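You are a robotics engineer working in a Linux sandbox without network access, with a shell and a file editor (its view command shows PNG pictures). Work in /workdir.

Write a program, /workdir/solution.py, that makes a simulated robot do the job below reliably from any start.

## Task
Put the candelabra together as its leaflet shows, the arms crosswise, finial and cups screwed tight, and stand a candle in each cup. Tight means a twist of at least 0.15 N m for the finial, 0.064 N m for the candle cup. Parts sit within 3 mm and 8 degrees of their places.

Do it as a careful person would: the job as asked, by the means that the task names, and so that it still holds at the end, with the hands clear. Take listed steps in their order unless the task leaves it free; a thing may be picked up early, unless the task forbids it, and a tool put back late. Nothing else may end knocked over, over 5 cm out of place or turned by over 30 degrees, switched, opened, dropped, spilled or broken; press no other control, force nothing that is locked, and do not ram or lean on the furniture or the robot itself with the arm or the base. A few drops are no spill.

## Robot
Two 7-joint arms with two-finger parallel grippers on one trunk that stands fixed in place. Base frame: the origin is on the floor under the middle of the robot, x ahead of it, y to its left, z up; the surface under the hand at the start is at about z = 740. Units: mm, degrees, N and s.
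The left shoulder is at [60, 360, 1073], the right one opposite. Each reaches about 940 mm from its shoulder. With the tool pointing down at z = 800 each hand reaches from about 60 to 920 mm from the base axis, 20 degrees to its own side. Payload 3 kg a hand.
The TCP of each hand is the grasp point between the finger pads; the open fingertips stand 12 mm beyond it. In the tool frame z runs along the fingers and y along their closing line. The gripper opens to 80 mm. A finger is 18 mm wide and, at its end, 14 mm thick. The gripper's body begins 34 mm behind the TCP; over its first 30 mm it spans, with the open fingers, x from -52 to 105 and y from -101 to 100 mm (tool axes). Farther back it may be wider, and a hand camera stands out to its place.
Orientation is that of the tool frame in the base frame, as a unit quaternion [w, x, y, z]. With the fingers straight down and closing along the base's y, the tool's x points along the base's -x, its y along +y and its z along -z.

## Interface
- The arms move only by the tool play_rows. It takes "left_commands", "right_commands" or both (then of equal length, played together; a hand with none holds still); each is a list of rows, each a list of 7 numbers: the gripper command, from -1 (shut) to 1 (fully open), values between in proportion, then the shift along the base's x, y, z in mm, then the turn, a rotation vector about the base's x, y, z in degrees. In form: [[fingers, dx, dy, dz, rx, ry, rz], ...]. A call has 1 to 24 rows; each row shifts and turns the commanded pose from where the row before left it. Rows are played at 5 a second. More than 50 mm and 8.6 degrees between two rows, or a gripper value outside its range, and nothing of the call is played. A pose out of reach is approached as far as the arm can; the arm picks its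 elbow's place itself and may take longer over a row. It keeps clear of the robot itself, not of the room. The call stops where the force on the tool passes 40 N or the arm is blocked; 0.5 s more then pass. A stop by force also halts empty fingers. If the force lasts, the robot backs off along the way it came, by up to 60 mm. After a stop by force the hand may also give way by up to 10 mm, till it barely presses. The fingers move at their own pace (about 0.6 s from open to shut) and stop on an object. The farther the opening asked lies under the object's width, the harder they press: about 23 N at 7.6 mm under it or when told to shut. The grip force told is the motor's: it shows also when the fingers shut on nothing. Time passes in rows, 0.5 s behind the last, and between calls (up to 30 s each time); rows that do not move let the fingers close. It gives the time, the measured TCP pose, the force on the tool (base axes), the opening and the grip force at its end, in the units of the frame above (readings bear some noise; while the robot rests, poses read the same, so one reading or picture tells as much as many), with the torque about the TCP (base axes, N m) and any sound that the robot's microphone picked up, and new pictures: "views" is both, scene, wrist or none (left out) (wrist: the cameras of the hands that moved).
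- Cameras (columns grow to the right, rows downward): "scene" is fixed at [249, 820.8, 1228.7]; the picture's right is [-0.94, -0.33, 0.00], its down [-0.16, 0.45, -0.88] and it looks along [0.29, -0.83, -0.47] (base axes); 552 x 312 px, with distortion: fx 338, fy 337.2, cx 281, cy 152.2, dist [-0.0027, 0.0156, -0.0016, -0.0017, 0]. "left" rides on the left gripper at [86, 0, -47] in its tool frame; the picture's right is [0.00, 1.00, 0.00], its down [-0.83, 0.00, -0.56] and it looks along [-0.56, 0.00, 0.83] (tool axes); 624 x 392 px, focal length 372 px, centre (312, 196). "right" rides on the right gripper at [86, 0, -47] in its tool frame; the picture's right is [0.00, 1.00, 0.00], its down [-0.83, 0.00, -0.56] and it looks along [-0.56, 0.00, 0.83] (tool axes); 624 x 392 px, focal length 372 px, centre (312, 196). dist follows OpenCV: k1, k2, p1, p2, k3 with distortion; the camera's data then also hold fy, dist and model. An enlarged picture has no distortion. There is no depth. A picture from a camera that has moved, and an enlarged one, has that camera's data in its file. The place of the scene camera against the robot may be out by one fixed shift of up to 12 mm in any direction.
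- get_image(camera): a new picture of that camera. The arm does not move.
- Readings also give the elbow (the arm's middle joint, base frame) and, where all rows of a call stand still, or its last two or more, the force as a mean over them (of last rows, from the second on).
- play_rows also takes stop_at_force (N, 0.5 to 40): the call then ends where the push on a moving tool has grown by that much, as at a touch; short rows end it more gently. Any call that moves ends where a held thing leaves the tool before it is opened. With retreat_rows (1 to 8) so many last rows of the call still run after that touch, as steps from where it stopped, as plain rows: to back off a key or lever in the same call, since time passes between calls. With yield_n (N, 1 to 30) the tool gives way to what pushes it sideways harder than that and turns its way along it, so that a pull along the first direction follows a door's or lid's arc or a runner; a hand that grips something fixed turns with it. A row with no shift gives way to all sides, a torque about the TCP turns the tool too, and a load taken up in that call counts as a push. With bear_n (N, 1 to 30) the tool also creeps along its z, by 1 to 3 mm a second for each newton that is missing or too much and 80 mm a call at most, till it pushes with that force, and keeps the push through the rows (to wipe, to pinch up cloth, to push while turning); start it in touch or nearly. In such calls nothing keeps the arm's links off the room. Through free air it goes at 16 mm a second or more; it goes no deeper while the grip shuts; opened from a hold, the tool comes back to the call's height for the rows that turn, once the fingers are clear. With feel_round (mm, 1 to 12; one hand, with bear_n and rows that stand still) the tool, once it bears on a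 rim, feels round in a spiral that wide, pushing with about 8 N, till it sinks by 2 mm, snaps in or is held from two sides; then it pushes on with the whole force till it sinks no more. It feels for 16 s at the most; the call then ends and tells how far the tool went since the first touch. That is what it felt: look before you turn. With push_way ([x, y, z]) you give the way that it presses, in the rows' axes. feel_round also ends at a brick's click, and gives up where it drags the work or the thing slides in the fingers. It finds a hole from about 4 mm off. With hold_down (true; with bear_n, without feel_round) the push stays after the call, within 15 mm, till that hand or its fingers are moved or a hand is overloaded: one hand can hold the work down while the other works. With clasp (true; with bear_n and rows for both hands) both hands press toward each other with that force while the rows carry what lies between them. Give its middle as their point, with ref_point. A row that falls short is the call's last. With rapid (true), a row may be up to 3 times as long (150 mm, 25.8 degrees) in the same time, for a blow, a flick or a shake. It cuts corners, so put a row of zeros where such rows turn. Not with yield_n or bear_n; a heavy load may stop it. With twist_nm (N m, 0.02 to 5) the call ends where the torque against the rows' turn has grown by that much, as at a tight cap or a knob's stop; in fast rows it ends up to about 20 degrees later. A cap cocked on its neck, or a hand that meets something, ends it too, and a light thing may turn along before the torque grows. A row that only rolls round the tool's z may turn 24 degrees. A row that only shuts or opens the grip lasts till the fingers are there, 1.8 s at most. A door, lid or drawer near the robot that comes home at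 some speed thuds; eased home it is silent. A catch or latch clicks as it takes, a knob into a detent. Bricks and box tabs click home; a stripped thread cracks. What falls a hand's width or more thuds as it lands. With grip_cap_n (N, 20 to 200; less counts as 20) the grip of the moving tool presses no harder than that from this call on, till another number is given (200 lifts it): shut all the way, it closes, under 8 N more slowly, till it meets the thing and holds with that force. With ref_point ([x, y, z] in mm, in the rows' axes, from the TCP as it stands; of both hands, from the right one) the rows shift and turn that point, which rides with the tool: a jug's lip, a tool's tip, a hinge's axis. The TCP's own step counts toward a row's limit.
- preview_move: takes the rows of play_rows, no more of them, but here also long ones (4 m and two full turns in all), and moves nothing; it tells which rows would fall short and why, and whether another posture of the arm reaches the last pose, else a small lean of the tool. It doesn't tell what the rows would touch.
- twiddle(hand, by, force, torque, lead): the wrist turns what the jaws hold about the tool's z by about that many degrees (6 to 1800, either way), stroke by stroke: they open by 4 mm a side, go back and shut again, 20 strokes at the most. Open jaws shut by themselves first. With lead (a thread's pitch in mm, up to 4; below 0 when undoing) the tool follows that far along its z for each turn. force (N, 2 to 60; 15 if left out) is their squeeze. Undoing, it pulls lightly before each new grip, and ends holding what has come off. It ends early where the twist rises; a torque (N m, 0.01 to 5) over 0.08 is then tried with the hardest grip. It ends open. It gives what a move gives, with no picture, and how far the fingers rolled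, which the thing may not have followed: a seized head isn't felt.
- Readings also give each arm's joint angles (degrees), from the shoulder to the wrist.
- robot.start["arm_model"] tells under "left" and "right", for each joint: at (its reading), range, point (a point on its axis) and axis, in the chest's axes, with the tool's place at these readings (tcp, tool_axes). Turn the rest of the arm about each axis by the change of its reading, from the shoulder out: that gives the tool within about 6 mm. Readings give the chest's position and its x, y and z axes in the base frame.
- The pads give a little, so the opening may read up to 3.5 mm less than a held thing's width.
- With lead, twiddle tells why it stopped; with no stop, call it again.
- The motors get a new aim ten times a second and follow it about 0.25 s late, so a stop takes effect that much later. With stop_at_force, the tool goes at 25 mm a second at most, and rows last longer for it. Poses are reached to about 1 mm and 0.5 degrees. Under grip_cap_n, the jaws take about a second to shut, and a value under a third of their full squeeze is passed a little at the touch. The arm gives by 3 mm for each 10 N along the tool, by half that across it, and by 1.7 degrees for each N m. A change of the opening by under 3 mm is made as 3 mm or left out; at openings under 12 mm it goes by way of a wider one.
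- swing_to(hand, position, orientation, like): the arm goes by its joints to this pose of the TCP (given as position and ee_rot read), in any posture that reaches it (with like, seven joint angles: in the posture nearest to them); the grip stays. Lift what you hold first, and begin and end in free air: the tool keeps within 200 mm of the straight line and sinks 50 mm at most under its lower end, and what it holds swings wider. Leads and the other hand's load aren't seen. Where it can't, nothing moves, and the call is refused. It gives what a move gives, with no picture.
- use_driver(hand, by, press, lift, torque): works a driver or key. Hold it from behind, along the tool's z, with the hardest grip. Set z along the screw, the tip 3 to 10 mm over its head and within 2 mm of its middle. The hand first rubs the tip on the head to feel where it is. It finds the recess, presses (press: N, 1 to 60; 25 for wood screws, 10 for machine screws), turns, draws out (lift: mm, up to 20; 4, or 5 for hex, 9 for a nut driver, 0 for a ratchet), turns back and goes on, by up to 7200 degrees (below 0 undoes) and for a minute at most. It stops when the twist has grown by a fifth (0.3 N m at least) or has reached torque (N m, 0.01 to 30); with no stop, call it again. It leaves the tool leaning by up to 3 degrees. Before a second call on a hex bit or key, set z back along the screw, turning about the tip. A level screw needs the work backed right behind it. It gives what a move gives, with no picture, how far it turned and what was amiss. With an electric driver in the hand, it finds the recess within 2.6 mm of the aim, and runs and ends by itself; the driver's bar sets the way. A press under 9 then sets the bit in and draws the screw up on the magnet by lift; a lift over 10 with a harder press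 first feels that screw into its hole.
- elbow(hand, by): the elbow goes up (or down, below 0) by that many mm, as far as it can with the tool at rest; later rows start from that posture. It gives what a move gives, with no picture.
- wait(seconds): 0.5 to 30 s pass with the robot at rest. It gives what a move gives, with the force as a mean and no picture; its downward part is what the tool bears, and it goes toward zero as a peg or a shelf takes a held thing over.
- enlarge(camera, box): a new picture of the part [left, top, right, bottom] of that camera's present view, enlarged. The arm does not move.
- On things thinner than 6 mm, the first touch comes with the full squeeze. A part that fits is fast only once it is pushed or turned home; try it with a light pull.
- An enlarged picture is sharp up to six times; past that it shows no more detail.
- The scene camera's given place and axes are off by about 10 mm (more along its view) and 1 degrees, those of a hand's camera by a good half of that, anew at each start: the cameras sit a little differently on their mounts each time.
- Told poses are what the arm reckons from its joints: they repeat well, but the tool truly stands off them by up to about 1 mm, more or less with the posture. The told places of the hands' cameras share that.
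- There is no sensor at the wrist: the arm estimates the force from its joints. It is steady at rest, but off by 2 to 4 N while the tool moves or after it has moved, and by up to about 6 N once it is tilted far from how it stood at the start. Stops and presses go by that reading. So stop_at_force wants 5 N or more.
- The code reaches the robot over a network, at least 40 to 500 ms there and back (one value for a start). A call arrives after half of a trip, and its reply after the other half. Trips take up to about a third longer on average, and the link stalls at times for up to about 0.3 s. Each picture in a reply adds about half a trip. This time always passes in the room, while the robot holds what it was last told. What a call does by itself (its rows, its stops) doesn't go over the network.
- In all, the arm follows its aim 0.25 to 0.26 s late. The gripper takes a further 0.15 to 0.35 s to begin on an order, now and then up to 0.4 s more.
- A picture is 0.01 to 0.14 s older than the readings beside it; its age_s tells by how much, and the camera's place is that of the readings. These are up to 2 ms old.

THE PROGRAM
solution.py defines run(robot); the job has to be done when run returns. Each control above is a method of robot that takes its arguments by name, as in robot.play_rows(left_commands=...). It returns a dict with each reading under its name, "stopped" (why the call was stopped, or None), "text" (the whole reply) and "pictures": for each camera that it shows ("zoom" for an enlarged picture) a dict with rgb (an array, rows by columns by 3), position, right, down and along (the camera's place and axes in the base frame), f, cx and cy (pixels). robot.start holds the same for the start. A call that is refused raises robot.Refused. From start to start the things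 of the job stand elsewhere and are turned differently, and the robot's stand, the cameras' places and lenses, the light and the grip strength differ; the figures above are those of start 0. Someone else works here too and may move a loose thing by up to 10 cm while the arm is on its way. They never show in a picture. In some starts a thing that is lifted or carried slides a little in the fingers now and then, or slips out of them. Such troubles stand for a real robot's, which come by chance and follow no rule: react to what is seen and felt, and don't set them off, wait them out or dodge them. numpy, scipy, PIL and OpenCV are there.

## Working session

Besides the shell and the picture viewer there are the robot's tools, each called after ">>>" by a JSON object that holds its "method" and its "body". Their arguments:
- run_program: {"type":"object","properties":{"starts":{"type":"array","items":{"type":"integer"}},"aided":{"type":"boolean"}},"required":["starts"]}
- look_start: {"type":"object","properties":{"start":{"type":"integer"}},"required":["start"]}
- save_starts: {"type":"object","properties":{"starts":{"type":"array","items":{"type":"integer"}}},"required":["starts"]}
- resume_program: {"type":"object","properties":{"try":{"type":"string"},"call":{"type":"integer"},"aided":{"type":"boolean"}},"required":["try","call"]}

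Start 0 reads:
time_s: 0.0
left_position: [406.8, 55.5, 1084.1]
left_ee_rot: [0.001, -0.001, 1.0, 0.0]
left_ft_force: [0.0, 0.0, 0.0]
left_ft_torque: [0.0, 0.0, 0.0]
left_grip_width: 80.2
left_gripper_force: 0.1
left_joint angles: [31.8, -15.5, 8.9, 133.5, 2.6, 61.8, 39.3]
left_elbow: [48.0, 352.0, 1399.0]
right_position: [459.7, -398.7, 1092.4]
right_ee_rot: [0.0, 0.0, 1.0, 0.0]
right_ft_force: [0.0, 0.0, 0.0]
right_ft_torque: [0.0, 0.0, 0.0]
right_grip_width: 80.2
right_gripper_force: 0.0
right_joint angles: [-5.4, -26.7, -0.1, 142.5, 0.0, 64.1, -5.5]
right_elbow: [-8.1, -354.0, 1392.0]
chest position: [0.1, -0.1, 1073.0]
chest axes: [[1.0, 0.0, 0.0], [0.0, 1.0, 0.0], [0.0, 0.0, 1.0]]
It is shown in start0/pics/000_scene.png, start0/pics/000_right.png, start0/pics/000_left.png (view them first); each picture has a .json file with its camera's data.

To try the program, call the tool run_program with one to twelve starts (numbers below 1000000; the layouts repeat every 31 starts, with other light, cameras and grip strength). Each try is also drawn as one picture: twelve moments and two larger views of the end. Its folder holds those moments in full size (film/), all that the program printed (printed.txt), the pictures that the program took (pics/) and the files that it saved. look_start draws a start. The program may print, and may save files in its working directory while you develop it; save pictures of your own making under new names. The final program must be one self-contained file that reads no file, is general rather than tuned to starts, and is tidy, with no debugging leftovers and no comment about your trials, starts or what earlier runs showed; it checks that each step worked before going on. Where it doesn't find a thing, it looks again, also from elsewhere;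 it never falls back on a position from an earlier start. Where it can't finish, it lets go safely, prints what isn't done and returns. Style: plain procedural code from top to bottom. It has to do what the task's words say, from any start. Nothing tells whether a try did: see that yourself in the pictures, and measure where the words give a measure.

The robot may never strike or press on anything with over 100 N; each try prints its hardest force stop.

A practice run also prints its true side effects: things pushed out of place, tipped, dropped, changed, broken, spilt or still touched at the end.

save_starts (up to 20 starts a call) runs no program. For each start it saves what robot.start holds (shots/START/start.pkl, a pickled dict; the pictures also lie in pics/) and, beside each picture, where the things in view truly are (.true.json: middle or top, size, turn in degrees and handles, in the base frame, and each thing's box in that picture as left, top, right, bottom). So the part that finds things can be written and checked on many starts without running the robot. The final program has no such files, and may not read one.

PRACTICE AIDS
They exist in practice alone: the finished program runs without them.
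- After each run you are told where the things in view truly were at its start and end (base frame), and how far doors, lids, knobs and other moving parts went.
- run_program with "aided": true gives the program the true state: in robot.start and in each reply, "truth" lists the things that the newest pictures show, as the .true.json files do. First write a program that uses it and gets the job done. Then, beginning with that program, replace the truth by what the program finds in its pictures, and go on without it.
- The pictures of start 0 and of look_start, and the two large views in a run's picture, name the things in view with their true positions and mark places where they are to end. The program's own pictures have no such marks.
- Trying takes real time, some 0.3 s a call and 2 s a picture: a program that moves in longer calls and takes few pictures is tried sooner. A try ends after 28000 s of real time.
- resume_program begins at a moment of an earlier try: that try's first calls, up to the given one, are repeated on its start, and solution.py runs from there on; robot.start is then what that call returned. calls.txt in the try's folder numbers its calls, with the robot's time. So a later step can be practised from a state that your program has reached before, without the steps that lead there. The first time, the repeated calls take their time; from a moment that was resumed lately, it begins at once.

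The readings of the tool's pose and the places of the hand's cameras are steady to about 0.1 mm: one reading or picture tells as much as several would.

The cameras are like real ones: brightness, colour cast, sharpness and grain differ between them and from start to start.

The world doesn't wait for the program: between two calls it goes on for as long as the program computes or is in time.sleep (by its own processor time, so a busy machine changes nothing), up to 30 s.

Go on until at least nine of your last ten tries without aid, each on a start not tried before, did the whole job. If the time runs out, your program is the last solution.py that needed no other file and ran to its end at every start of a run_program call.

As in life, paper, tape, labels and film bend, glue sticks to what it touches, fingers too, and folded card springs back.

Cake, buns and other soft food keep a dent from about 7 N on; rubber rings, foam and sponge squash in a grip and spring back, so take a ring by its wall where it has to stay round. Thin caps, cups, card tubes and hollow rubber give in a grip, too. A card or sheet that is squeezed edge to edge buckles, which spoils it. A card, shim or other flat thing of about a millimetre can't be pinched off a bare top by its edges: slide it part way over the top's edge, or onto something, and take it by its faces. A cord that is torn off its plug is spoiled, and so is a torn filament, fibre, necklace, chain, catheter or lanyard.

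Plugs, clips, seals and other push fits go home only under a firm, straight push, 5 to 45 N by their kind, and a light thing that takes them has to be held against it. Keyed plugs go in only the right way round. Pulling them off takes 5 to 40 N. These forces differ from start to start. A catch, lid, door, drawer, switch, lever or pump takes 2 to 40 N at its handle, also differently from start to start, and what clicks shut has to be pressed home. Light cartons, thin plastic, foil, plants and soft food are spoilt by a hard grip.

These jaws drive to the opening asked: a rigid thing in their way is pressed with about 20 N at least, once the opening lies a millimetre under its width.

```bash
cd /workdir; ls -laR . | head -50; cat start0/pics/*.json; nproc; free -g; python3 -c "import cv2, scipy, numpy; print(cv2.__version__, scipy.__version__, numpy.__version__)"
```

```text
.:
total 16
drwxr-xr-x  4 agent agent 4096 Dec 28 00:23 .
drwxr-xr-x 22 root  root  4096 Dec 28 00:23 ..
drwxr-xr-x  2 agent agent 4096 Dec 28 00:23 pics
drwxr-xr-x  3 agent agent 4096 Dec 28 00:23 start0

./pics:
total 8
drwxr-xr-x 2 agent agent 4096 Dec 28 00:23 .
drwxr-xr-x 4 agent agent 4096 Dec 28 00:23 ..

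./start0:
total 12
drwxr-xr-x 3 agent agent 4096 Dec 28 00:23 .
drwxr-xr-x 4 agent agent 4096 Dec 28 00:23 ..
drwxr-xr-x 2 agent agent 4096 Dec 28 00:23 pics

./start0/pics:
total 888
drwxr-xr-x 2 agent agent   4096 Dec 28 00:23 .
drwxr-xr-x 3 agent agent   4096 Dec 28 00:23 ..
-rw-r--r-- 1 agent agent    192 Jan  1  1970 000_left.json
-rw-r--r-- 1 agent agent 313024 Jan  1  1970 000_left.png
-rw-r--r-- 1 agent agent    195 Jan  1  1970 000_right.json
-rw-r--r-- 1 agent agent 313184 Jan  1  1970 000_right.png
-rw-r--r-- 1 agent agent    275 Jan  1  1970 000_scene.json
-rw-r--r-- 1 agent agent 257585 Jan  1  1970 000_scene.png
{"position": [320.4, 53.9, 1130.8], "right": [-0.0028, 1.0, 0.0014], "down": [0.8261, 0.0015, 0.5635], "along": [0.5635, 0.0028, -0.8261], "f": 371.8, "cx": 312.0, "cy": 196.0, "age_s": 0.048}{"position": [373.9, -401.3, 1140.4], "right": [-0.0008, 1.0, 0.0014], "down": [0.8266, -0.0002, 0.5628], "along": [0.5628, 0.0017, -0.8266], "f": 371.8, "cx": 312.0, "cy": 196.0, "age_s": 0.031}{"position": [249.0, 820.8, 1228.7], "right": [-0.9436, -0.3312, 0.0], "down": [-0.1565, 0.446, -0.8812], "along": [0.2918, -0.8315, -0.4727], "f": 338.0, "cx": 281.0, "cy": 152.2, "fy": 337.2, "dist": [-0.0027, 0.0156, -0.0016, -0.0017, 0], "model": "radial", "age_s": 0.03}2
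               total        used        free      shared  buff/cache   available
Mem:               3           0           3           0           0           3
Swap:              0           0           0
4.12.0 1.16.1 2.3.5
```

View /workdir/start0/pics/000_scene.png

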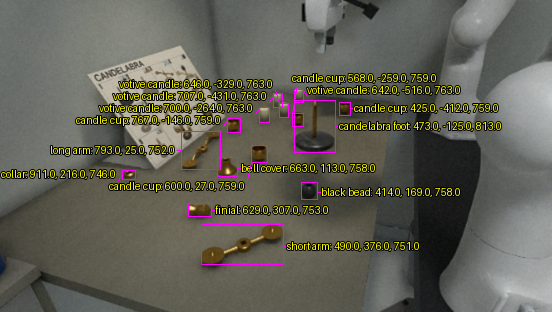

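View /workdir/start0/pics/000_left.png

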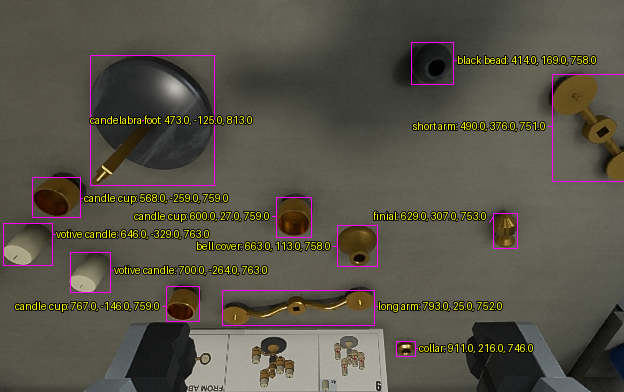

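View /workdir/start0/pics/000_right.png

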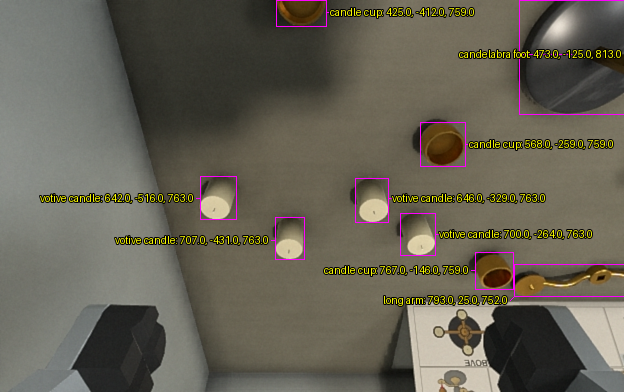

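>>> {"method": "save_starts", "body": {"starts": [0,1,2,3,4,5,6,7,8,9,10,11,12,13,14,15,16,17,18,19]}}

```text
shots/0: start.pkl, pics/000_scene.true.json, pics/000_right.true.json, pics/000_left.true.json
shots/1: start.pkl, pics/000_scene.true.json, pics/000_right.true.json, pics/000_left.true.json
shots/2: start.pkl, pics/000_scene.true.json, pics/000_right.true.json, pics/000_left.true.json
shots/3: start.pkl, pics/000_scene.true.json, pics/000_right.true.json, pics/000_left.true.json
shots/4: start.pkl, pics/000_scene.true.json, pics/000_right.true.json, pics/000_left.true.json
shots/5: start.pkl, pics/000_scene.true.json, pics/000_right.true.json, pics/000_left.true.json
shots/6: start.pkl, pics/000_scene.true.json, pics/000_right.true.json, pics/000_left.true.json
shots/7: start.pkl, pics/000_scene.true.json, pics/000_right.true.json, pics/000_left.true.json
shots/8: start.pkl, pics/000_scene.true.json, pics/000_right.true.json, pics/000_left.true.json
shots/9: start.pkl, pics/000_scene.true.json, pics/000_right.true.json, pics/000_left.true.json
shots/10: start.pkl, pics/000_scene.true.json, pics/000_right.true.json, pics/000_left.true.json
shots/11: start.pkl, pics/000_scene.true.json, pics/000_right.true.json, pics/000_left.true.json
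shots/12: start.pkl, pics/000_scene.true.json, pics/000_right.true.json, pics/000_left.true.json
shots/13: start.pkl, pics/000_scene.true.json, pics/000_right.true.json, pics/000_left.true.json
shots/14: start.pkl, pics/000_scene.true.json, pics/000_right.true.json, pics/000_left.true.json
shots/15: start.pkl, pics/000_scene.true.json, pics/000_right.true.json, pics/000_left.true.json
shots/16: start.pkl, pics/000_scene.true.json, pics/000_right.true.json, pics/000_left.true.json
shots/17: start.pkl, pics/000_scene.true.json, pics/000_right.true.json, pics/000_left.true.json
shots/18: start.pkl, pics/000_scene.true.json, pics/000_right.true.json, pics/000_left.true.json
shots/19: start.pkl, pics/000_scene.true.json, pics/000_right.true.json, pics/000_left.true.json
```

>>> {"method": "look_start", "body": {"start": 1}}

```text
time_s: 0.0
left_position: [547.4, 167.5, 1009.4]
left_ee_rot: [0.0, 0.0, 1.0, 0.0]
left_ft_force: [0.0, 0.0, 0.0]
left_ft_torque: [0.0, 0.0, 0.0]
left_grip_width: 79.9
left_gripper_force: 0.1
left_joint angles: [15.9, 0.1, 5.7, 128.1, 0.0, 51.8, 21.6]
left_elbow: [136.9, 330.0, 1388.7]
right_position: [517.5, -372.7, 1023.9]
right_ee_rot: [0.0, 0.0, 1.0, 0.0]
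right_ft_force: [0.0, 0.0, 0.0]
right_ft_torque: [0.0, 0.0, 0.0]
right_grip_width: 79.9
right_gripper_force: 0.1
right_joint angles: [-1.2, -12.0, -0.3, 139.5, -0.1, 52.5, -1.5]
right_elbow: [74.9, -361.0, 1398.9]
chest position: [-0.1, -0.2, 1073.1]
chest axes: [[1.0, 0.0, 0.0], [0.0, 1.0, 0.0], [0.0, 0.0, 1.0]]
pictures: runs/002_start1/pics/000_scene.png, runs/002_start1/pics/000_right.png, runs/002_start1/pics/000_left.png
```

>>> {"method": "save_starts", "body": {"starts": [20,21,22,23,24,25,26,27,28,29,30,31,32,33,62]}}

```text
shots/20: start.pkl, pics/000_scene.true.json, pics/000_right.true.json, pics/000_left.true.json
shots/21: start.pkl, pics/000_scene.true.json, pics/000_right.true.json, pics/000_left.true.json
shots/22: start.pkl, pics/000_scene.true.json, pics/000_right.true.json, pics/000_left.true.json
shots/23: start.pkl, pics/000_scene.true.json, pics/000_right.true.json, pics/000_left.true.json
shots/24: start.pkl, pics/000_scene.true.json, pics/000_right.true.json, pics/000_left.true.json
shots/25: start.pkl, pics/000_scene.true.json, pics/000_right.true.json, pics/000_left.true.json
shots/26: start.pkl, pics/000_scene.true.json, pics/000_right.true.json, pics/000_left.true.json
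shots/27: start.pkl, pics/000_scene.true.json, pics/000_right.true.json, pics/000_left.true.json
shots/28: start.pkl, pics/000_scene.true.json, pics/000_right.true.json, pics/000_left.true.json
shots/29: start.pkl, pics/000_scene.true.json, pics/000_right.true.json, pics/000_left.true.json
shots/30: start.pkl, pics/000_scene.true.json, pics/000_right.true.json, pics/000_left.true.json
shots/31: start.pkl, pics/000_scene.true.json, pics/000_right.true.json, pics/000_left.true.json
shots/32: start.pkl, pics/000_scene.true.json, pics/000_right.true.json, pics/000_left.true.json
shots/33: start.pkl, pics/000_scene.true.json, pics/000_right.true.json, pics/000_left.true.json
shots/62: start.pkl, pics/000_scene.true.json, pics/000_right.true.json, pics/000_left.true.json
```

```bash
cd /workdir; ls shots/0 shots/0/pics; cat shots/0/pics/000_scene.true.json; echo; python3 -c "
import pickle
d=pickle.load(open('shots/0/start.pkl','rb'))
for k,v in d.items():
    if k=='pictures':
        for c,p in v.items(): print(c,{a:(b if a!='rgb' else b.shape) for a,b in p.items()})
    else: print(k,repr(v))
"
```

```text
shots/0:
pics
start.pkl

shots/0/pics:
000_left.json
000_left.png
000_left.true.json
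000_right.json
000_right.png
000_right.true.json
000_scene.json
000_scene.png
000_scene.true.json
{"time_s": 0.0, "things": [{"name": "candelabra foot", "centre": [473.0, -125.0, 813.0], "size": [128.0, 128.0, 145.0], "yaw": 38.0, "tilt": 0, "foot_top_z": [740.0, 885.0], "box": [294, 100, 335, 152]}, {"name": "bell cover", "centre": [663.0, 113.0, 758.0], "size": [54.0, 54.0, 36.0], "yaw": -69.0, "tilt": 0, "foot_top_z": [740.0, 776.0], "box": [217, 157, 237, 176]}, {"name": "long arm", "centre": [793.0, 25.0, 752.0], "size": [244.0, 44.0, 24.0], "yaw": -80.0, "tilt": 0, "foot_top_z": [740.0, 764.0], "box": [181, 131, 220, 169]}, {"name": "black bead", "centre": [414.0, 169.0, 758.0], "size": [38.0, 38.0, 36.0], "yaw": -18.0, "tilt": 0, "foot_top_z": [740.0, 776.0], "box": [301, 182, 317, 199]}, {"name": "short arm", "centre": [490.0, 376.0, 751.0], "size": [172.0, 44.0, 23.0], "yaw": -131.0, "tilt": 0, "foot_top_z": [740.0, 763.0], "box": [201, 224, 283, 264]}, {"name": "collar", "centre": [911.0, 216.0, 746.0], "size": [31.0, 31.0, 12.0], "yaw": -116.0, "tilt": 0, "foot_top_z": [740.0, 752.0], "box": [122, 170, 135, 179]}, {"name": "votive candle", "centre": [700.0, -264.0, 763.0], "size": [35.0, 35.0, 47.0], "yaw": -98.0, "tilt": 0, "foot_top_z": [740.0, 787.0], "box": [259, 107, 269, 122]}, {"name": "votive candle", "centre": [646.0, -329.0, 763.0], "size": [35.0, 35.0, 47.0], "yaw": 46.0, "tilt": 0, "foot_top_z": [740.0, 787.0], "box": [279, 103, 288, 117]}, {"name": "votive candle", "centre": [707.0, -431.0, 763.0], "size": [35.0, 35.0, 47.0], "yaw": 80.0, "tilt": 0, "foot_top_z": [740.0, 787.0], "box": [273, 93, 282, 107]}, {"name": "votive candle", "centre": [642.0, -516.0, 763.0], "size": [35.0, 35.0, 47.0], "yaw": 11.0, "tilt": 0, "foot_top_z": [740.0, 787.0],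 "box": [294, 89, 303, 102]}, {"name": "finial", "centre": [629.0, 307.0, 753.0], "size": [27.0, 27.0, 49.0], "yaw": 16.0, "tilt": 90, "foot_top_z": [740.0, 767.0], "box": [188, 203, 211, 216]}, {"name": "candle cup", "centre": [600.0, 27.0, 759.0], "size": [44.0, 44.0, 39.0], "yaw": -20.0, "tilt": 0, "foot_top_z": [740.0, 779.0], "box": [251, 145, 267, 162]}, {"name": "candle cup", "centre": [568.0, -259.0, 759.0], "size": [44.0, 44.0, 39.0], "yaw": -1.0, "tilt": 0, "foot_top_z": [740.0, 779.0], "box": [292, 113, 303, 126]}, {"name": "candle cup", "centre": [425.0, -412.0, 759.0], "size": [44.0, 44.0, 39.0], "yaw": -144.0, "tilt": 0, "foot_top_z": [740.0, 779.0], "box": [339, 102, 350, 115]}, {"name": "candle cup", "centre": [767.0, -146.0, 759.0], "size": [44.0, 44.0, 39.0], "yaw": -3.0, "tilt": 0, "foot_top_z": [740.0, 779.0], "box": [227, 118, 240, 132]}]}
stopped None
text 'time_s: 0.0\nleft_position: [406.8, 55.5, 1084.1]\nleft_ee_rot: [0.001, -0.001, 1.0, 0.0]\nleft_ft_force: [0.0, 0.0, 0.0]\nleft_ft_torque: [0.0, 0.0, 0.0]\nleft_grip_width: 80.2\nleft_gripper_force: 0.1\nleft_joint angles: [31.8, -15.5, 8.9, 133.5, 2.6, 61.8, 39.3]\nleft_elbow: [48.0, 352.0, 1399.0]\nright_position: [459.7, -398.7, 1092.4]\nright_ee_rot: [0.0, 0.0, 1.0, 0.0]\nright_ft_force: [0.0, 0.0, 0.0]\nright_ft_torque: [0.0, 0.0, 0.0]\nright_grip_width: 80.2\nright_gripper_force: 0.0\nright_joint angles: [-5.4, -26.7, -0.1, 142.5, 0.0, 64.1, -5.5]\nright_elbow: [-8.1, -354.0, 1392.0]\nchest position: [0.1, -0.1, 1073.0]\nchest axes: [[1.0, 0.0, 0.0], [0.0, 1.0, 0.0], [0.0, 0.0, 1.0]]'
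time_s 0.0
left_position [406.8, 55.5, 1084.1]
left_ee_rot [0.001, -0.001, 1.0, 0.0]
left_ft_force [0.0, 0.0, 0.0]
left_ft_torque [0.0, 0.0, 0.0]
left_grip_width 80.2
left_gripper_force 0.1
left_joint angles [31.8, -15.5, 8.9, 133.5, 2.6, 61.8, 39.3]
left_elbow [48.0, 352.0, 1399.0]
right_position [459.7, -398.7, 1092.4]
right_ee_rot [0.0, 0.0, 1.0, 0.0]
right_ft_force [0.0, 0.0, 0.0]
right_ft_torque [0.0, 0.0, 0.0]
right_grip_width 80.2
right_gripper_force 0.0
right_joint angles [-5.4, -26.7, -0.1, 142.5, 0.0, 64.1, -5.5]
right_elbow [-8.1, -354.0, 1392.0]
chest position [0.1, -0.1, 1073.0]
chest axes [[1.0, 0.0, 0.0], [0.0, 1.0, 0.0], [0.0, 0.0, 1.0]]
scene {'position': array([ 249. ,  820.8, 1228.7]), 'right': array([-0.9436, -0.3312,  0.    ]), 'down': array([-0.1565,  0.446 , -0.8812]), 'along': array([ 0.2918, -0.8315, -0.4727]), 'f': 338.0, 'cx': 281.0, 'cy': 152.2, 'fy': 337.2, 'dist': array([-0.0027,  0.0156, -0.0016, -0.0017,  0.    ]), 'model': 'radial', 'age_s': 0.03, 'rgb': (312, 552, 3)}
right {'position': array([ 373.9, -401.3, 1140.4]), 'right': array([-8.0e-04,  1.0e+00,  1.4e-03]), 'down': array([ 8.266e-01, -2.000e-04,  5.628e-01]), 'along': array([ 0.5628,  0.0017, -0.8266]), 'f': 371.8, 'cx': 312.0, 'cy': 196.0, 'age_s': 0.031, 'rgb': (392, 624, 3)}
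left {'position': array([ 320.4,   53.9, 1130.8]), 'right': array([-0.0028,  1.    ,  0.0014]), 'down': array([0.8261, 0.0015, 0.5635]), 'along': array([ 0.5635,  0.0028, -0.8261]), 'f': 371.8, 'cx': 312.0, 'cy': 196.0, 'age_s': 0.048, 'rgb': (392, 624, 3)}
arm_model {'left': {'at': [31.83, -15.52, 8.91, 133.5, 2.64, 61.82, 39.27], 'range': [[-164.0, 164.0], [-99.0, 99.0], [-164.0, 164.0], [6.0, 174.0], [-164.0, 164.0], [-33.0, 179.0], [-209.0, 119.0]], 'point': [[60.0, 360.0, 0.0], [60.0, 360.0, 0.0], [-11.9, 404.6, 304.5], [48.1, 352.3, 326.3], [338.5, 111.0, 217.9], [338.5, 111.0, 217.9], [406.8, 55.4, 111.0]], 'axis': [[0.0, 0.0, -1.0], [0.5273, 0.8497, 0.0], [0.2274, -0.1411, -0.9635], [0.6478, 0.7607, 0.0414], [-0.6839, 0.5567, 0.4715], [0.6316, 0.7753, 0.0008], [-0.0011, -0.0001, 1.0]], 'slides': [False, False, False, False, False, False, False], 'tcp': [406.9, 55.5, 11.0], 'tool_axes': [[-1.0, -0.0018, -0.0011], [-0.0018, 1.0, 0.0001], [0.0011, 0.0001, -1.0]]}, 'right': {'at': [-5.42, -26.69, -0.11, 142.52, -0.04, 64.15, -5.49], 'range': [[-164.0, 164.0], [-99.0, 99.0], [-164.0, 164.0], [6.0, 174.0], [-164.0, 164.0], [-33.0, 179.0], [-209.0, 119.0]], 'point': [[60.0, -360.0, 0.0], [60.0, -360.0, 0.0], [-81.3, -346.6, 282.3], [-7.9, -353.7, 319.4], [371.9, -390.3, 226.3], [371.9, -390.3, 226.3], [459.5, -398.7, 119.4]], 'axis': [[0.0, 0.0, 1.0], [0.0944, 0.9955, 0.0], [-0.4471, 0.0424, 0.8935], [0.0961, 0.9954, 0.0009], [0.896, -0.0861, -0.4357], [0.0958, 0.9954, 0.0002], [0.0004, 0.0002, -1.0]], 'slides': [False, False, False, False, False, False, False], 'tcp': [459.6, -398.7, 19.4], 'tool_axes': [[-1.0, 0.0002, -0.0004], [0.0002, 1.0, 0.0002], [0.0004, 0.0002, -1.0]]}}
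```

View /workdir/runs/002_start1/pics/000_scene.png

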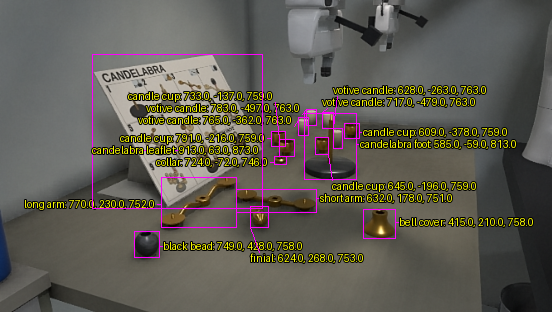

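```bash
cd /workdir; cat > tab.py <<'E'
import json,glob,pickle
for s in list(range(34))+[62]:
    th={}
    for c in ['scene','left','right']:
        for t in json.load(open(f'shots/{s}/pics/000_{c}.true.json'))['things']:
            th[(t['name'],tuple(t['centre']))]=t
    d=pickle.load(open(f'shots/{s}/start.pkl','rb'))
    print('==',s,d['left_position'],d['right_position'],d['pictures']['scene']['position'],len(th))
    for k,t in sorted(th.items()):
        print('   ',t['name'],t['centre'],t['size'],t['yaw'],t['tilt'],t['foot_top_z'],{a:b for a,b in t.items() if a not in('name','centre','size','yaw','tilt','foot_top_z','box')} or '')
E
python3 tab.py > tab.txt; head -90 tab.txt; grep == tab.txt
```

```text
== 0 [406.8, 55.5, 1084.1] [459.7, -398.7, 1092.4] [ 249.   820.8 1228.7] 15
    bell cover [663.0, 113.0, 758.0] [54.0, 54.0, 36.0] -69.0 0 [740.0, 776.0] 
    black bead [414.0, 169.0, 758.0] [38.0, 38.0, 36.0] -18.0 0 [740.0, 776.0] 
    candelabra foot [473.0, -125.0, 813.0] [128.0, 128.0, 145.0] 38.0 0 [740.0, 885.0] 
    candle cup [425.0, -412.0, 759.0] [44.0, 44.0, 39.0] -144.0 0 [740.0, 779.0] 
    candle cup [568.0, -259.0, 759.0] [44.0, 44.0, 39.0] -1.0 0 [740.0, 779.0] 
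    candle cup [600.0, 27.0, 759.0] [44.0, 44.0, 39.0] -20.0 0 [740.0, 779.0] 
    candle cup [767.0, -146.0, 759.0] [44.0, 44.0, 39.0] -3.0 0 [740.0, 779.0] 
    collar [911.0, 216.0, 746.0] [31.0, 31.0, 12.0] -116.0 0 [740.0, 752.0] 
    finial [629.0, 307.0, 753.0] [27.0, 27.0, 49.0] 16.0 90 [740.0, 767.0] 
    long arm [793.0, 25.0, 752.0] [244.0, 44.0, 24.0] -80.0 0 [740.0, 764.0] 
    short arm [490.0, 376.0, 751.0] [172.0, 44.0, 23.0] -131.0 0 [740.0, 763.0] 
    votive candle [642.0, -516.0, 763.0] [35.0, 35.0, 47.0] 11.0 0 [740.0, 787.0] 
    votive candle [646.0, -329.0, 763.0] [35.0, 35.0, 47.0] 46.0 0 [740.0, 787.0] 
    votive candle [700.0, -264.0, 763.0] [35.0, 35.0, 47.0] -98.0 0 [740.0, 787.0] 
    votive candle [707.0, -431.0, 763.0] [35.0, 35.0, 47.0] 80.0 0 [740.0, 787.0] 
== 1 [547.4, 167.5, 1009.4] [517.5, -372.7, 1023.9] [ 306.1  889.7 1103.6] 16
    bell cover [415.0, 210.0, 758.0] [54.0, 54.0, 36.0] -14.0 0 [740.0, 776.0] 
    black bead [749.0, 428.0, 758.0] [38.0, 38.0, 36.0] 143.0 0 [740.0, 776.0] 
    candelabra foot [585.0, -59.0, 813.0] [128.0, 128.0, 145.0] -85.0 0 [740.0, 885.0] 
    candelabra leaflet [913.0, 63.0, 873.0] [420.0, 193.0, 265.0] -92.0 0 [740.0, 1005.0] 
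    candle cup [609.0, -378.0, 759.0] [44.0, 44.0, 39.0] 122.0 0 [740.0, 779.0] 
    candle cup [645.0, -196.0, 759.0] [44.0, 44.0, 39.0] 77.0 0 [740.0, 779.0] 
    candle cup [733.0, -137.0, 759.0] [44.0, 44.0, 39.0] -128.0 0 [740.0, 779.0] 
    candle cup [791.0, -216.0, 759.0] [44.0, 44.0, 39.0] 38.0 0 [740.0, 779.0] 
    collar [724.0, -72.0, 746.0] [31.0, 31.0, 12.0] -10.0 0 [740.0, 752.0] 
    finial [624.0, 268.0, 753.0] [27.0, 27.0, 49.0] -56.0 90 [740.0, 767.0] 
    long arm [770.0, 230.0, 752.0] [244.0, 44.0, 24.0] -90.0 0 [740.0, 764.0] 
    short arm [632.0, 178.0, 751.0] [172.0, 44.0, 23.0] 1.0 0 [740.0, 763.0] 
    votive candle [628.0, -263.0, 763.0] [35.0, 35.0, 47.0] -25.0 0 [740.0, 787.0] 
    votive candle [717.0, -479.0, 763.0] [35.0, 35.0, 47.0] -37.0 0 [740.0, 787.0] 
    votive candle [765.0, -362.0, 763.0] [35.0, 35.0, 47.0] 138.0 0 [740.0, 787.0] 
    votive candle [783.0, -497.0, 763.0] [35.0, 35.0, 47.0] 104.0 0 [740.0, 787.0] 
== 2 [624.2, 157.3, 1046.9] [471.1, -291.0, 1012.1] [  77.5 1102.1 1301.1] 16
    bell cover [715.0, -22.0, 758.0] [54.0, 54.0, 36.0] -119.0 0 [740.0, 776.0] 
    black bead [773.0, 359.0, 758.0] [38.0, 38.0, 36.0] 75.0 0 [740.0, 776.0] 
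    candelabra foot [501.0, 171.0, 813.0] [128.0, 128.0, 145.0] -179.0 0 [740.0, 885.0] 
    candelabra leaflet [951.0, -58.0, 873.0] [420.0, 193.0, 265.0] -90.0 0 [740.0, 1005.0] 
    candle cup [570.0, -23.0, 759.0] [44.0, 44.0, 39.0] -74.0 0 [740.0, 779.0] 
    candle cup [586.0, -136.0, 759.0] [44.0, 44.0, 39.0] -5.0 0 [740.0, 779.0] 
    candle cup [679.0, -478.0, 759.0] [44.0, 44.0, 39.0] 93.0 0 [740.0, 779.0] 
    candle cup [695.0, -403.0, 759.0] [44.0, 44.0, 39.0] -133.0 0 [740.0, 779.0] 
    collar [639.0, 413.0, 746.0] [31.0, 31.0, 12.0] 131.0 0 [740.0, 752.0] 
    finial [611.0, 273.0, 753.0] [27.0, 27.0, 49.0] 123.0 90 [740.0, 767.0] 
    long arm [697.0, 181.0, 752.0] [244.0, 44.0, 24.0] -90.0 0 [740.0, 764.0] 
    short arm [615.0, 123.0, 751.0] [172.0, 44.0, 23.0] -90.0 0 [740.0, 763.0] 
    votive candle [518.0, -409.0, 763.0] [35.0, 35.0, 47.0] -28.0 0 [740.0, 787.0] 
    votive candle [540.0, -201.0, 763.0] [35.0, 35.0, 47.0] -160.0 0 [740.0, 787.0] 
    votive candle [603.0, -336.0, 763.0] [35.0, 35.0, 47.0] 108.0 0 [740.0, 787.0] 
    votive candle [674.0, -173.0, 763.0] [35.0, 35.0, 47.0] -31.0 0 [740.0, 787.0] 
== 3 [424.2, 568.9, 1075.5] [526.8, -381.9, 1053.0] [-155.4 1259.2 1142.4] 15
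    bell cover [769.0, -47.0, 758.0] [54.0, 54.0, 36.0] 105.0 0 [740.0, 776.0] 
    black bead [801.0, 225.0, 758.0] [38.0, 38.0, 36.0] 67.0 0 [740.0, 776.0] 
    candelabra foot [615.0, -89.0, 813.0] [128.0, 128.0, 145.0] -78.0 0 [740.0, 885.0] 
    candle cup [460.0, -200.0, 759.0] [44.0, 44.0, 39.0] 13.0 0 [740.0, 779.0] 
    candle cup [743.0, -198.0, 759.0] [44.0, 44.0, 39.0] 77.0 0 [740.0, 779.0] 
    candle cup [759.0, -278.0, 759.0] [44.0, 44.0, 39.0] -90.0 0 [740.0, 779.0] 
    candle cup [791.0, -472.0, 759.0] [44.0, 44.0, 39.0] 13.0 0 [740.0, 779.0] 
    collar [432.0, 156.0, 746.0] [31.0, 31.0, 12.0] -35.0 0 [740.0, 752.0] 
    finial [817.0, 368.0, 753.0] [27.0, 27.0, 49.0] 51.0 90 [740.0, 767.0] 
    long arm [463.0, 307.0, 752.0] [244.0, 44.0, 24.0] -8.0 0 [740.0, 764.0] 
    short arm [640.0, 120.0, 751.0] [172.0, 44.0, 23.0] 79.0 0 [740.0, 763.0] 
    votive candle [410.0, -337.0, 763.0] [35.0, 35.0, 47.0] -47.0 0 [740.0, 787.0] 
    votive candle [463.0, -273.0, 763.0] [35.0, 35.0, 47.0] 173.0 0 [740.0, 787.0] 
    votive candle [558.0, -450.0, 763.0] [35.0, 35.0, 47.0] 24.0 0 [740.0, 787.0] 
    votive candle [606.0, -320.0, 763.0] [35.0, 35.0, 47.0] -13.0 0 [740.0, 787.0] 
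== 4 [504.9, 121.2, 991.6] [506.2, -379.1, 1056.1] [ 229.6  591.2 1220.4] 15
    bell cover [810.0, 152.0, 758.0] [54.0, 54.0, 36.0] -56.0 0 [740.0, 776.0] 
    black bead [669.0, -61.0, 758.0] [38.0, 38.0, 36.0] 52.0 0 [740.0, 776.0] 
    candelabra foot [792.0, -81.0, 813.0] [128.0, 128.0, 145.0] 101.0 0 [740.0, 885.0] 
    candle cup [489.0, -202.0, 759.0] [44.0, 44.0, 39.0] 163.0 0 [740.0, 779.0] 
    candle cup [766.0, 41.0, 759.0] [44.0, 44.0, 39.0] 94.0 0 [740.0, 779.0] 
    candle cup [780.0, -305.0, 759.0] [44.0, 44.0, 39.0] -55.0 0 [740.0, 779.0] 
    candle cup [791.0, -405.0, 759.0] [44.0, 44.0, 39.0] 56.0 0 [740.0, 779.0] 
    collar [803.0, 243.0, 746.0] [31.0, 31.0, 12.0] 169.0 0 [740.0, 752.0] 
    finial [481.0, 196.0, 753.0] [27.0, 27.0, 49.0] -12.0 90 [740.0, 767.0] 
    long arm [534.0, -30.0, 752.0] [244.0, 44.0, 24.0] 106.0 0 [740.0, 764.0] 
    short arm [687.0, 108.0, 751.0] [172.0, 44.0, 23.0] -100.0 0 [740.0, 763.0] 
    votive candle [549.0, -473.0, 763.0] [35.0, 35.0, 47.0] 48.0 0 [740.0, 787.0] 
    votive candle [626.0, -259.0, 763.0] [35.0, 35.0, 47.0] 118.0 0 [740.0, 787.0] 
    votive candle [690.0, -408.0, 763.0] [35.0, 35.0, 47.0] -20.0 0 [740.0, 787.0] 
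    votive candle [750.0, -234.0, 763.0] [35.0, 35.0, 47.0] -102.0 0 [740.0, 787.0] 
== 5 [574.7, 170.4, 1079.1] [555.0, -408.7, 1079.7] [ 299.1  786.6 1250.8] 15
    bell cover [490.0, 229.0, 758.0] [54.0, 54.0, 36.0] 161.0 0 [740.0, 776.0] 
    black bead [548.0, -60.0, 758.0] [38.0, 38.0, 36.0] -18.0 0 [740.0, 776.0] 
    candelabra foot [719.0, -6.0, 813.0] [128.0, 128.0, 145.0] -36.0 0 [740.0, 885.0] 
    candle cup [362.0, -117.0, 759.0] [44.0, 44.0, 39.0] 137.0 0 [740.0, 779.0] 
    candle cup [414.0, -419.0, 759.0] [44.0, 44.0, 39.0] 118.0 0 [740.0, 779.0] 
    candle cup [713.0, -461.0, 759.0] [44.0, 44.0, 39.0] -102.0 0 [740.0, 779.0] 
    candle cup [780.0, -297.0, 759.0] [44.0, 44.0, 39.0] 57.0 0 [740.0, 779.0] 
== 0 [406.8, 55.5, 1084.1] [459.7, -398.7, 1092.4] [ 249.   820.8 1228.7] 15
== 1 [547.4, 167.5, 1009.4] [517.5, -372.7, 1023.9] [ 306.1  889.7 1103.6] 16
== 2 [624.2, 157.3, 1046.9] [471.1, -291.0, 1012.1] [  77.5 1102.1 1301.1] 16
== 3 [424.2, 568.9, 1075.5] [526.8, -381.9, 1053.0] [-155.4 1259.2 1142.4] 15
== 4 [504.9, 121.2, 991.6] [506.2, -379.1, 1056.1] [ 229.6  591.2 1220.4] 15
== 5 [574.7, 170.4, 1079.1] [555.0, -408.7, 1079.7] [ 299.1  786.6 1250.8] 15
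== 6 [483.6, 43.7, 1016.4] [552.9, -417.1, 988.0] [ 313.9  795.3 1291.5] 15
== 7 [591.5, 170.2, 1090.0] [451.9, -328.9, 1011.8] [ 210.5 1021.  1310.3] 15
== 8 [669.5, 147.6, 1026.6] [497.8, -252.4, 1087.0] [ 217.3  912.8 1271.9] 16
== 9 [542.4, 103.1, 1065.4] [491.1, -327.3, 1058.8] [ 162.2 1101.4 1215.6] 15
== 10 [664.9, 110.4, 1035.0] [527.0, -258.6, 985.7] [ 363.5  847.  1229.2] 16
== 11 [429.3, 559.8, 1049.5] [412.9, -322.2, 1050.6] [ -22.9  674.4 1336.7] 15
== 12 [483.7, 39.9, 993.7] [419.4, -320.4, 1060.9] [  59.8  677.5 1187.1] 15
== 13 [639.9, 146.9, 1039.1] [499.5, -254.0, 1028.2] [ 317.5  865.  1172.7] 15
== 14 [539.9, 143.3, 993.4] [484.1, -427.9, 1054.9] [  98.4  691.6 1153.6] 15
== 15 [478.9, 79.3, 1021.7] [471.9, -461.1, 1056.9] [  30.8 1190.7 1240.4] 15
== 16 [678.7, 154.8, 1021.2] [454.3, -393.9, 1022.4] [ 243.9  824.3 1136.9] 16
== 17 [590.4, 6.2, 1093.1] [478.9, -453.4, 1046.5] [ 146.1 1083.3 1257.1] 16
== 18 [575.4, 165.4, 1017.0] [465.0, -337.3, 991.2] [  72.1  712.1 1108.1] 15
== 19 [539.5, 148.3, 1077.3] [504.0, -370.7, 1090.2] [ 173.9  689.4 1255.7] 15
== 20 [579.5, 121.0, 1044.9] [425.2, -344.0, 1085.8] [ -18.9 1027.  1469.3] 15
== 21 [624.4, -26.1, 984.5] [453.8, -373.6, 1010.8] [ 123.   639.4 1201.8] 16
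== 22 [436.6, 546.0, 1076.7] [438.8, -387.9, 1049.8] [ 368.2  972.8 1111.2] 15
== 23 [594.4, 186.4, 1089.8] [430.7, -336.7, 990.3] [  71.   816.3 1339.8] 15
== 24 [682.2, 32.6, 992.7] [486.7, -497.7, 991.6] [ 259.4  762.1 1259.8] 16
== 25 [406.1, 60.0, 1068.6] [439.3, -283.0, 1012.4] [  94.3 1137.7 1268.9] 15
== 26 [577.8, 121.5, 1029.1] [461.3, -276.3, 990.5] [ 222.1  859.3 1277.3] 15
== 27 [508.1, 99.9, 1018.4] [516.6, -283.6, 1088.4] [ 106.4  668.9 1068.6] 15
== 28 [672.4, 188.4, 998.1] [419.5, -313.8, 1009.6] [ 145.2  807.6 1306.2] 16
== 29 [522.4, 108.6, 996.0] [481.1, -318.8, 1066.1] [ 344.1  893.4 1079.3] 15
== 30 [625.7, -9.6, 1086.3] [445.7, -368.6, 1071.2] [  95.4  537.3 1279.5] 16
== 31 [479.1, 74.7, 1046.7] [397.1, -330.5, 1069.0] [  16.3 1045.6 1430.5] 15
== 32 [407.3, 52.8, 1091.1] [589.8, -366.5, 1000.6] [ 296.7  863.9 1195.7] 15
== 33 [589.2, 253.9, 1071.7] [528.8, -296.8, 1079.3] [ 168.9  800.3 1115.3] 15
== 62 [568.5, 24.8, 1055.7] [469.8, -343.9, 1020.4] [ 109.4  774.3 1184.1] 16
```

```bash
cd /workdir; cat > lay.py <<'E'
import json,glob,pickle,numpy as np,cv2
def things(s):
    th={}
    for c in ['scene','left','right']:
        for t in json.load(open(f'shots/{s}/pics/000_{c}.true.json'))['things']:
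            th[(t['name'],tuple(t['centre']))]=t
    return list(th.values())
if __name__=='__main__':
    col={'bell cover':(0,140,255),'black bead':(0,0,0),'candelabra foot':(120,120,120),'candle cup':(0,200,200),'collar':(255,0,255),'finial':(0,0,255),'long arm':(255,0,0),'short arm':(255,150,0),'votive candle':(0,200,0),'candelabra leaflet':(200,200,200)}
    tiles=[]
    R={}
    for s in list(range(34))+[62,0]:
        im=np.full((230,330,3),255,np.uint8)
        def P(x,y): return (int(165-y/4),int(230-(x-200)/4))
        for t in things(s):
            x,y,z=t['centre']
            R.setdefault(t['name'],[]).append((x,y,z,*t['size'],t['tilt']))
            if 'arm' in t['name'] or 'leaf' in t['name'] or 'finial' in t['name']:
                a=np.radians(t['yaw']);L=t['size'][0]/2;W=t['size'][1]/2
                if 'finial' in t['name']:L=25
                u=np.array([np.cos(a),np.sin(a)]);v=np.array([-u[1],u[0]])
                pts=np.array([P(*(np.array([x,y])+u*L*i+v*W*j)) for i,j in[(1,1),(1,-1),(-1,-1),(-1,1)]])
                cv2.polylines(im,[pts],True,col[t['name']],1)
            else: cv2.circle(im,P(x,y),int(t['size'][0]/8),col[t['name']],-1)
        cv2.putText(im,str(s),(5,15),0,0.5,(0,0,0)); cv2.rectangle(im,(0,0),(329,229),(0,0,0))
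        tiles.append(im)
    cv2.imwrite('lay.png',np.vstack([np.hstack(tiles[i:i+6]) for i in range(0,36,6)]))
    for k,v in R.items():
        v=np.array(v);print(k,len(v),v.min(0),v.max(0))
E
python3 lay.py
python3 -c "
import cv2,numpy as np
for nm,ss in (('a',range(0,12)),('b',range(12,24)),('c',range(24,33))):
    ims=[cv2.imread(f'shots/{s}/pics/000_scene.png') for s in ss]
    print([i.shape for i in ims])
    cv2.imwrite(f'sc_{nm}.png',np.vstack([np.hstack(ims[i:i+3]) for i in range(0,len(ims),3)]))
"
```

```text
candelabra foot 36 [ 473. -249.  813.  128.  128.  145.    0.] [796. 171. 813. 128. 128. 145.   0.]
bell cover 36 [ 414. -222.  758.   54.   54.   36.    0.] [903. 334. 758.  54.  54.  36.   0.]
long arm 36 [388. -30. 752. 244.  44.  24.   0.] [908. 428. 752. 244.  44.  24.   0.]
black bead 36 [348. -61. 758.  38.  38.  36.   0.] [919. 428. 758.  38.  38.  36.   0.]
short arm 36 [490. -85. 751. 172.  44.  23.   0.] [873. 376. 751. 172.  44.  23.   0.]
collar 36 [432. -72. 746.  31.  31.  12.   0.] [916. 413. 746.  31.  31.  12.   0.]
votive candle 144 [ 373. -593.  763.   35.   35.   47.    0.] [956. -42. 763.  35.  35.  47.   0.]
finial 36 [402. -72. 753.  27.  27.  49.  90.] [825. 422. 753.  27.  27.  49.  90.]
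candle cup 144 [ 362. -593.  759.   44.   44.   39.    0.] [910. 125. 759.  44.  44.  39.   0.]
candelabra leaflet 11 [895. -90. 873. 420. 193. 265.   0.] [1006.   63.  873.  420.  193.  265.    0.]
[(312, 552, 3), (312, 552, 3), (312, 552, 3), (312, 552, 3), (312, 552, 3), (312, 552, 3), (312, 552, 3), (312, 552, 3), (312, 552, 3), (312, 552, 3), (312, 552, 3), (312, 552, 3)]
[(312, 552, 3), (312, 552, 3), (312, 552, 3), (312, 552, 3), (312, 552, 3), (312, 552, 3), (312, 552, 3), (312, 552, 3), (312, 552, 3), (312, 552, 3), (312, 552, 3), (312, 552, 3)]
[(312, 552, 3), (312, 552, 3), (312, 552, 3), (312, 552, 3), (312, 552, 3), (312, 552, 3), (312, 552, 3), (312, 552, 3), (312, 552, 3)]
```

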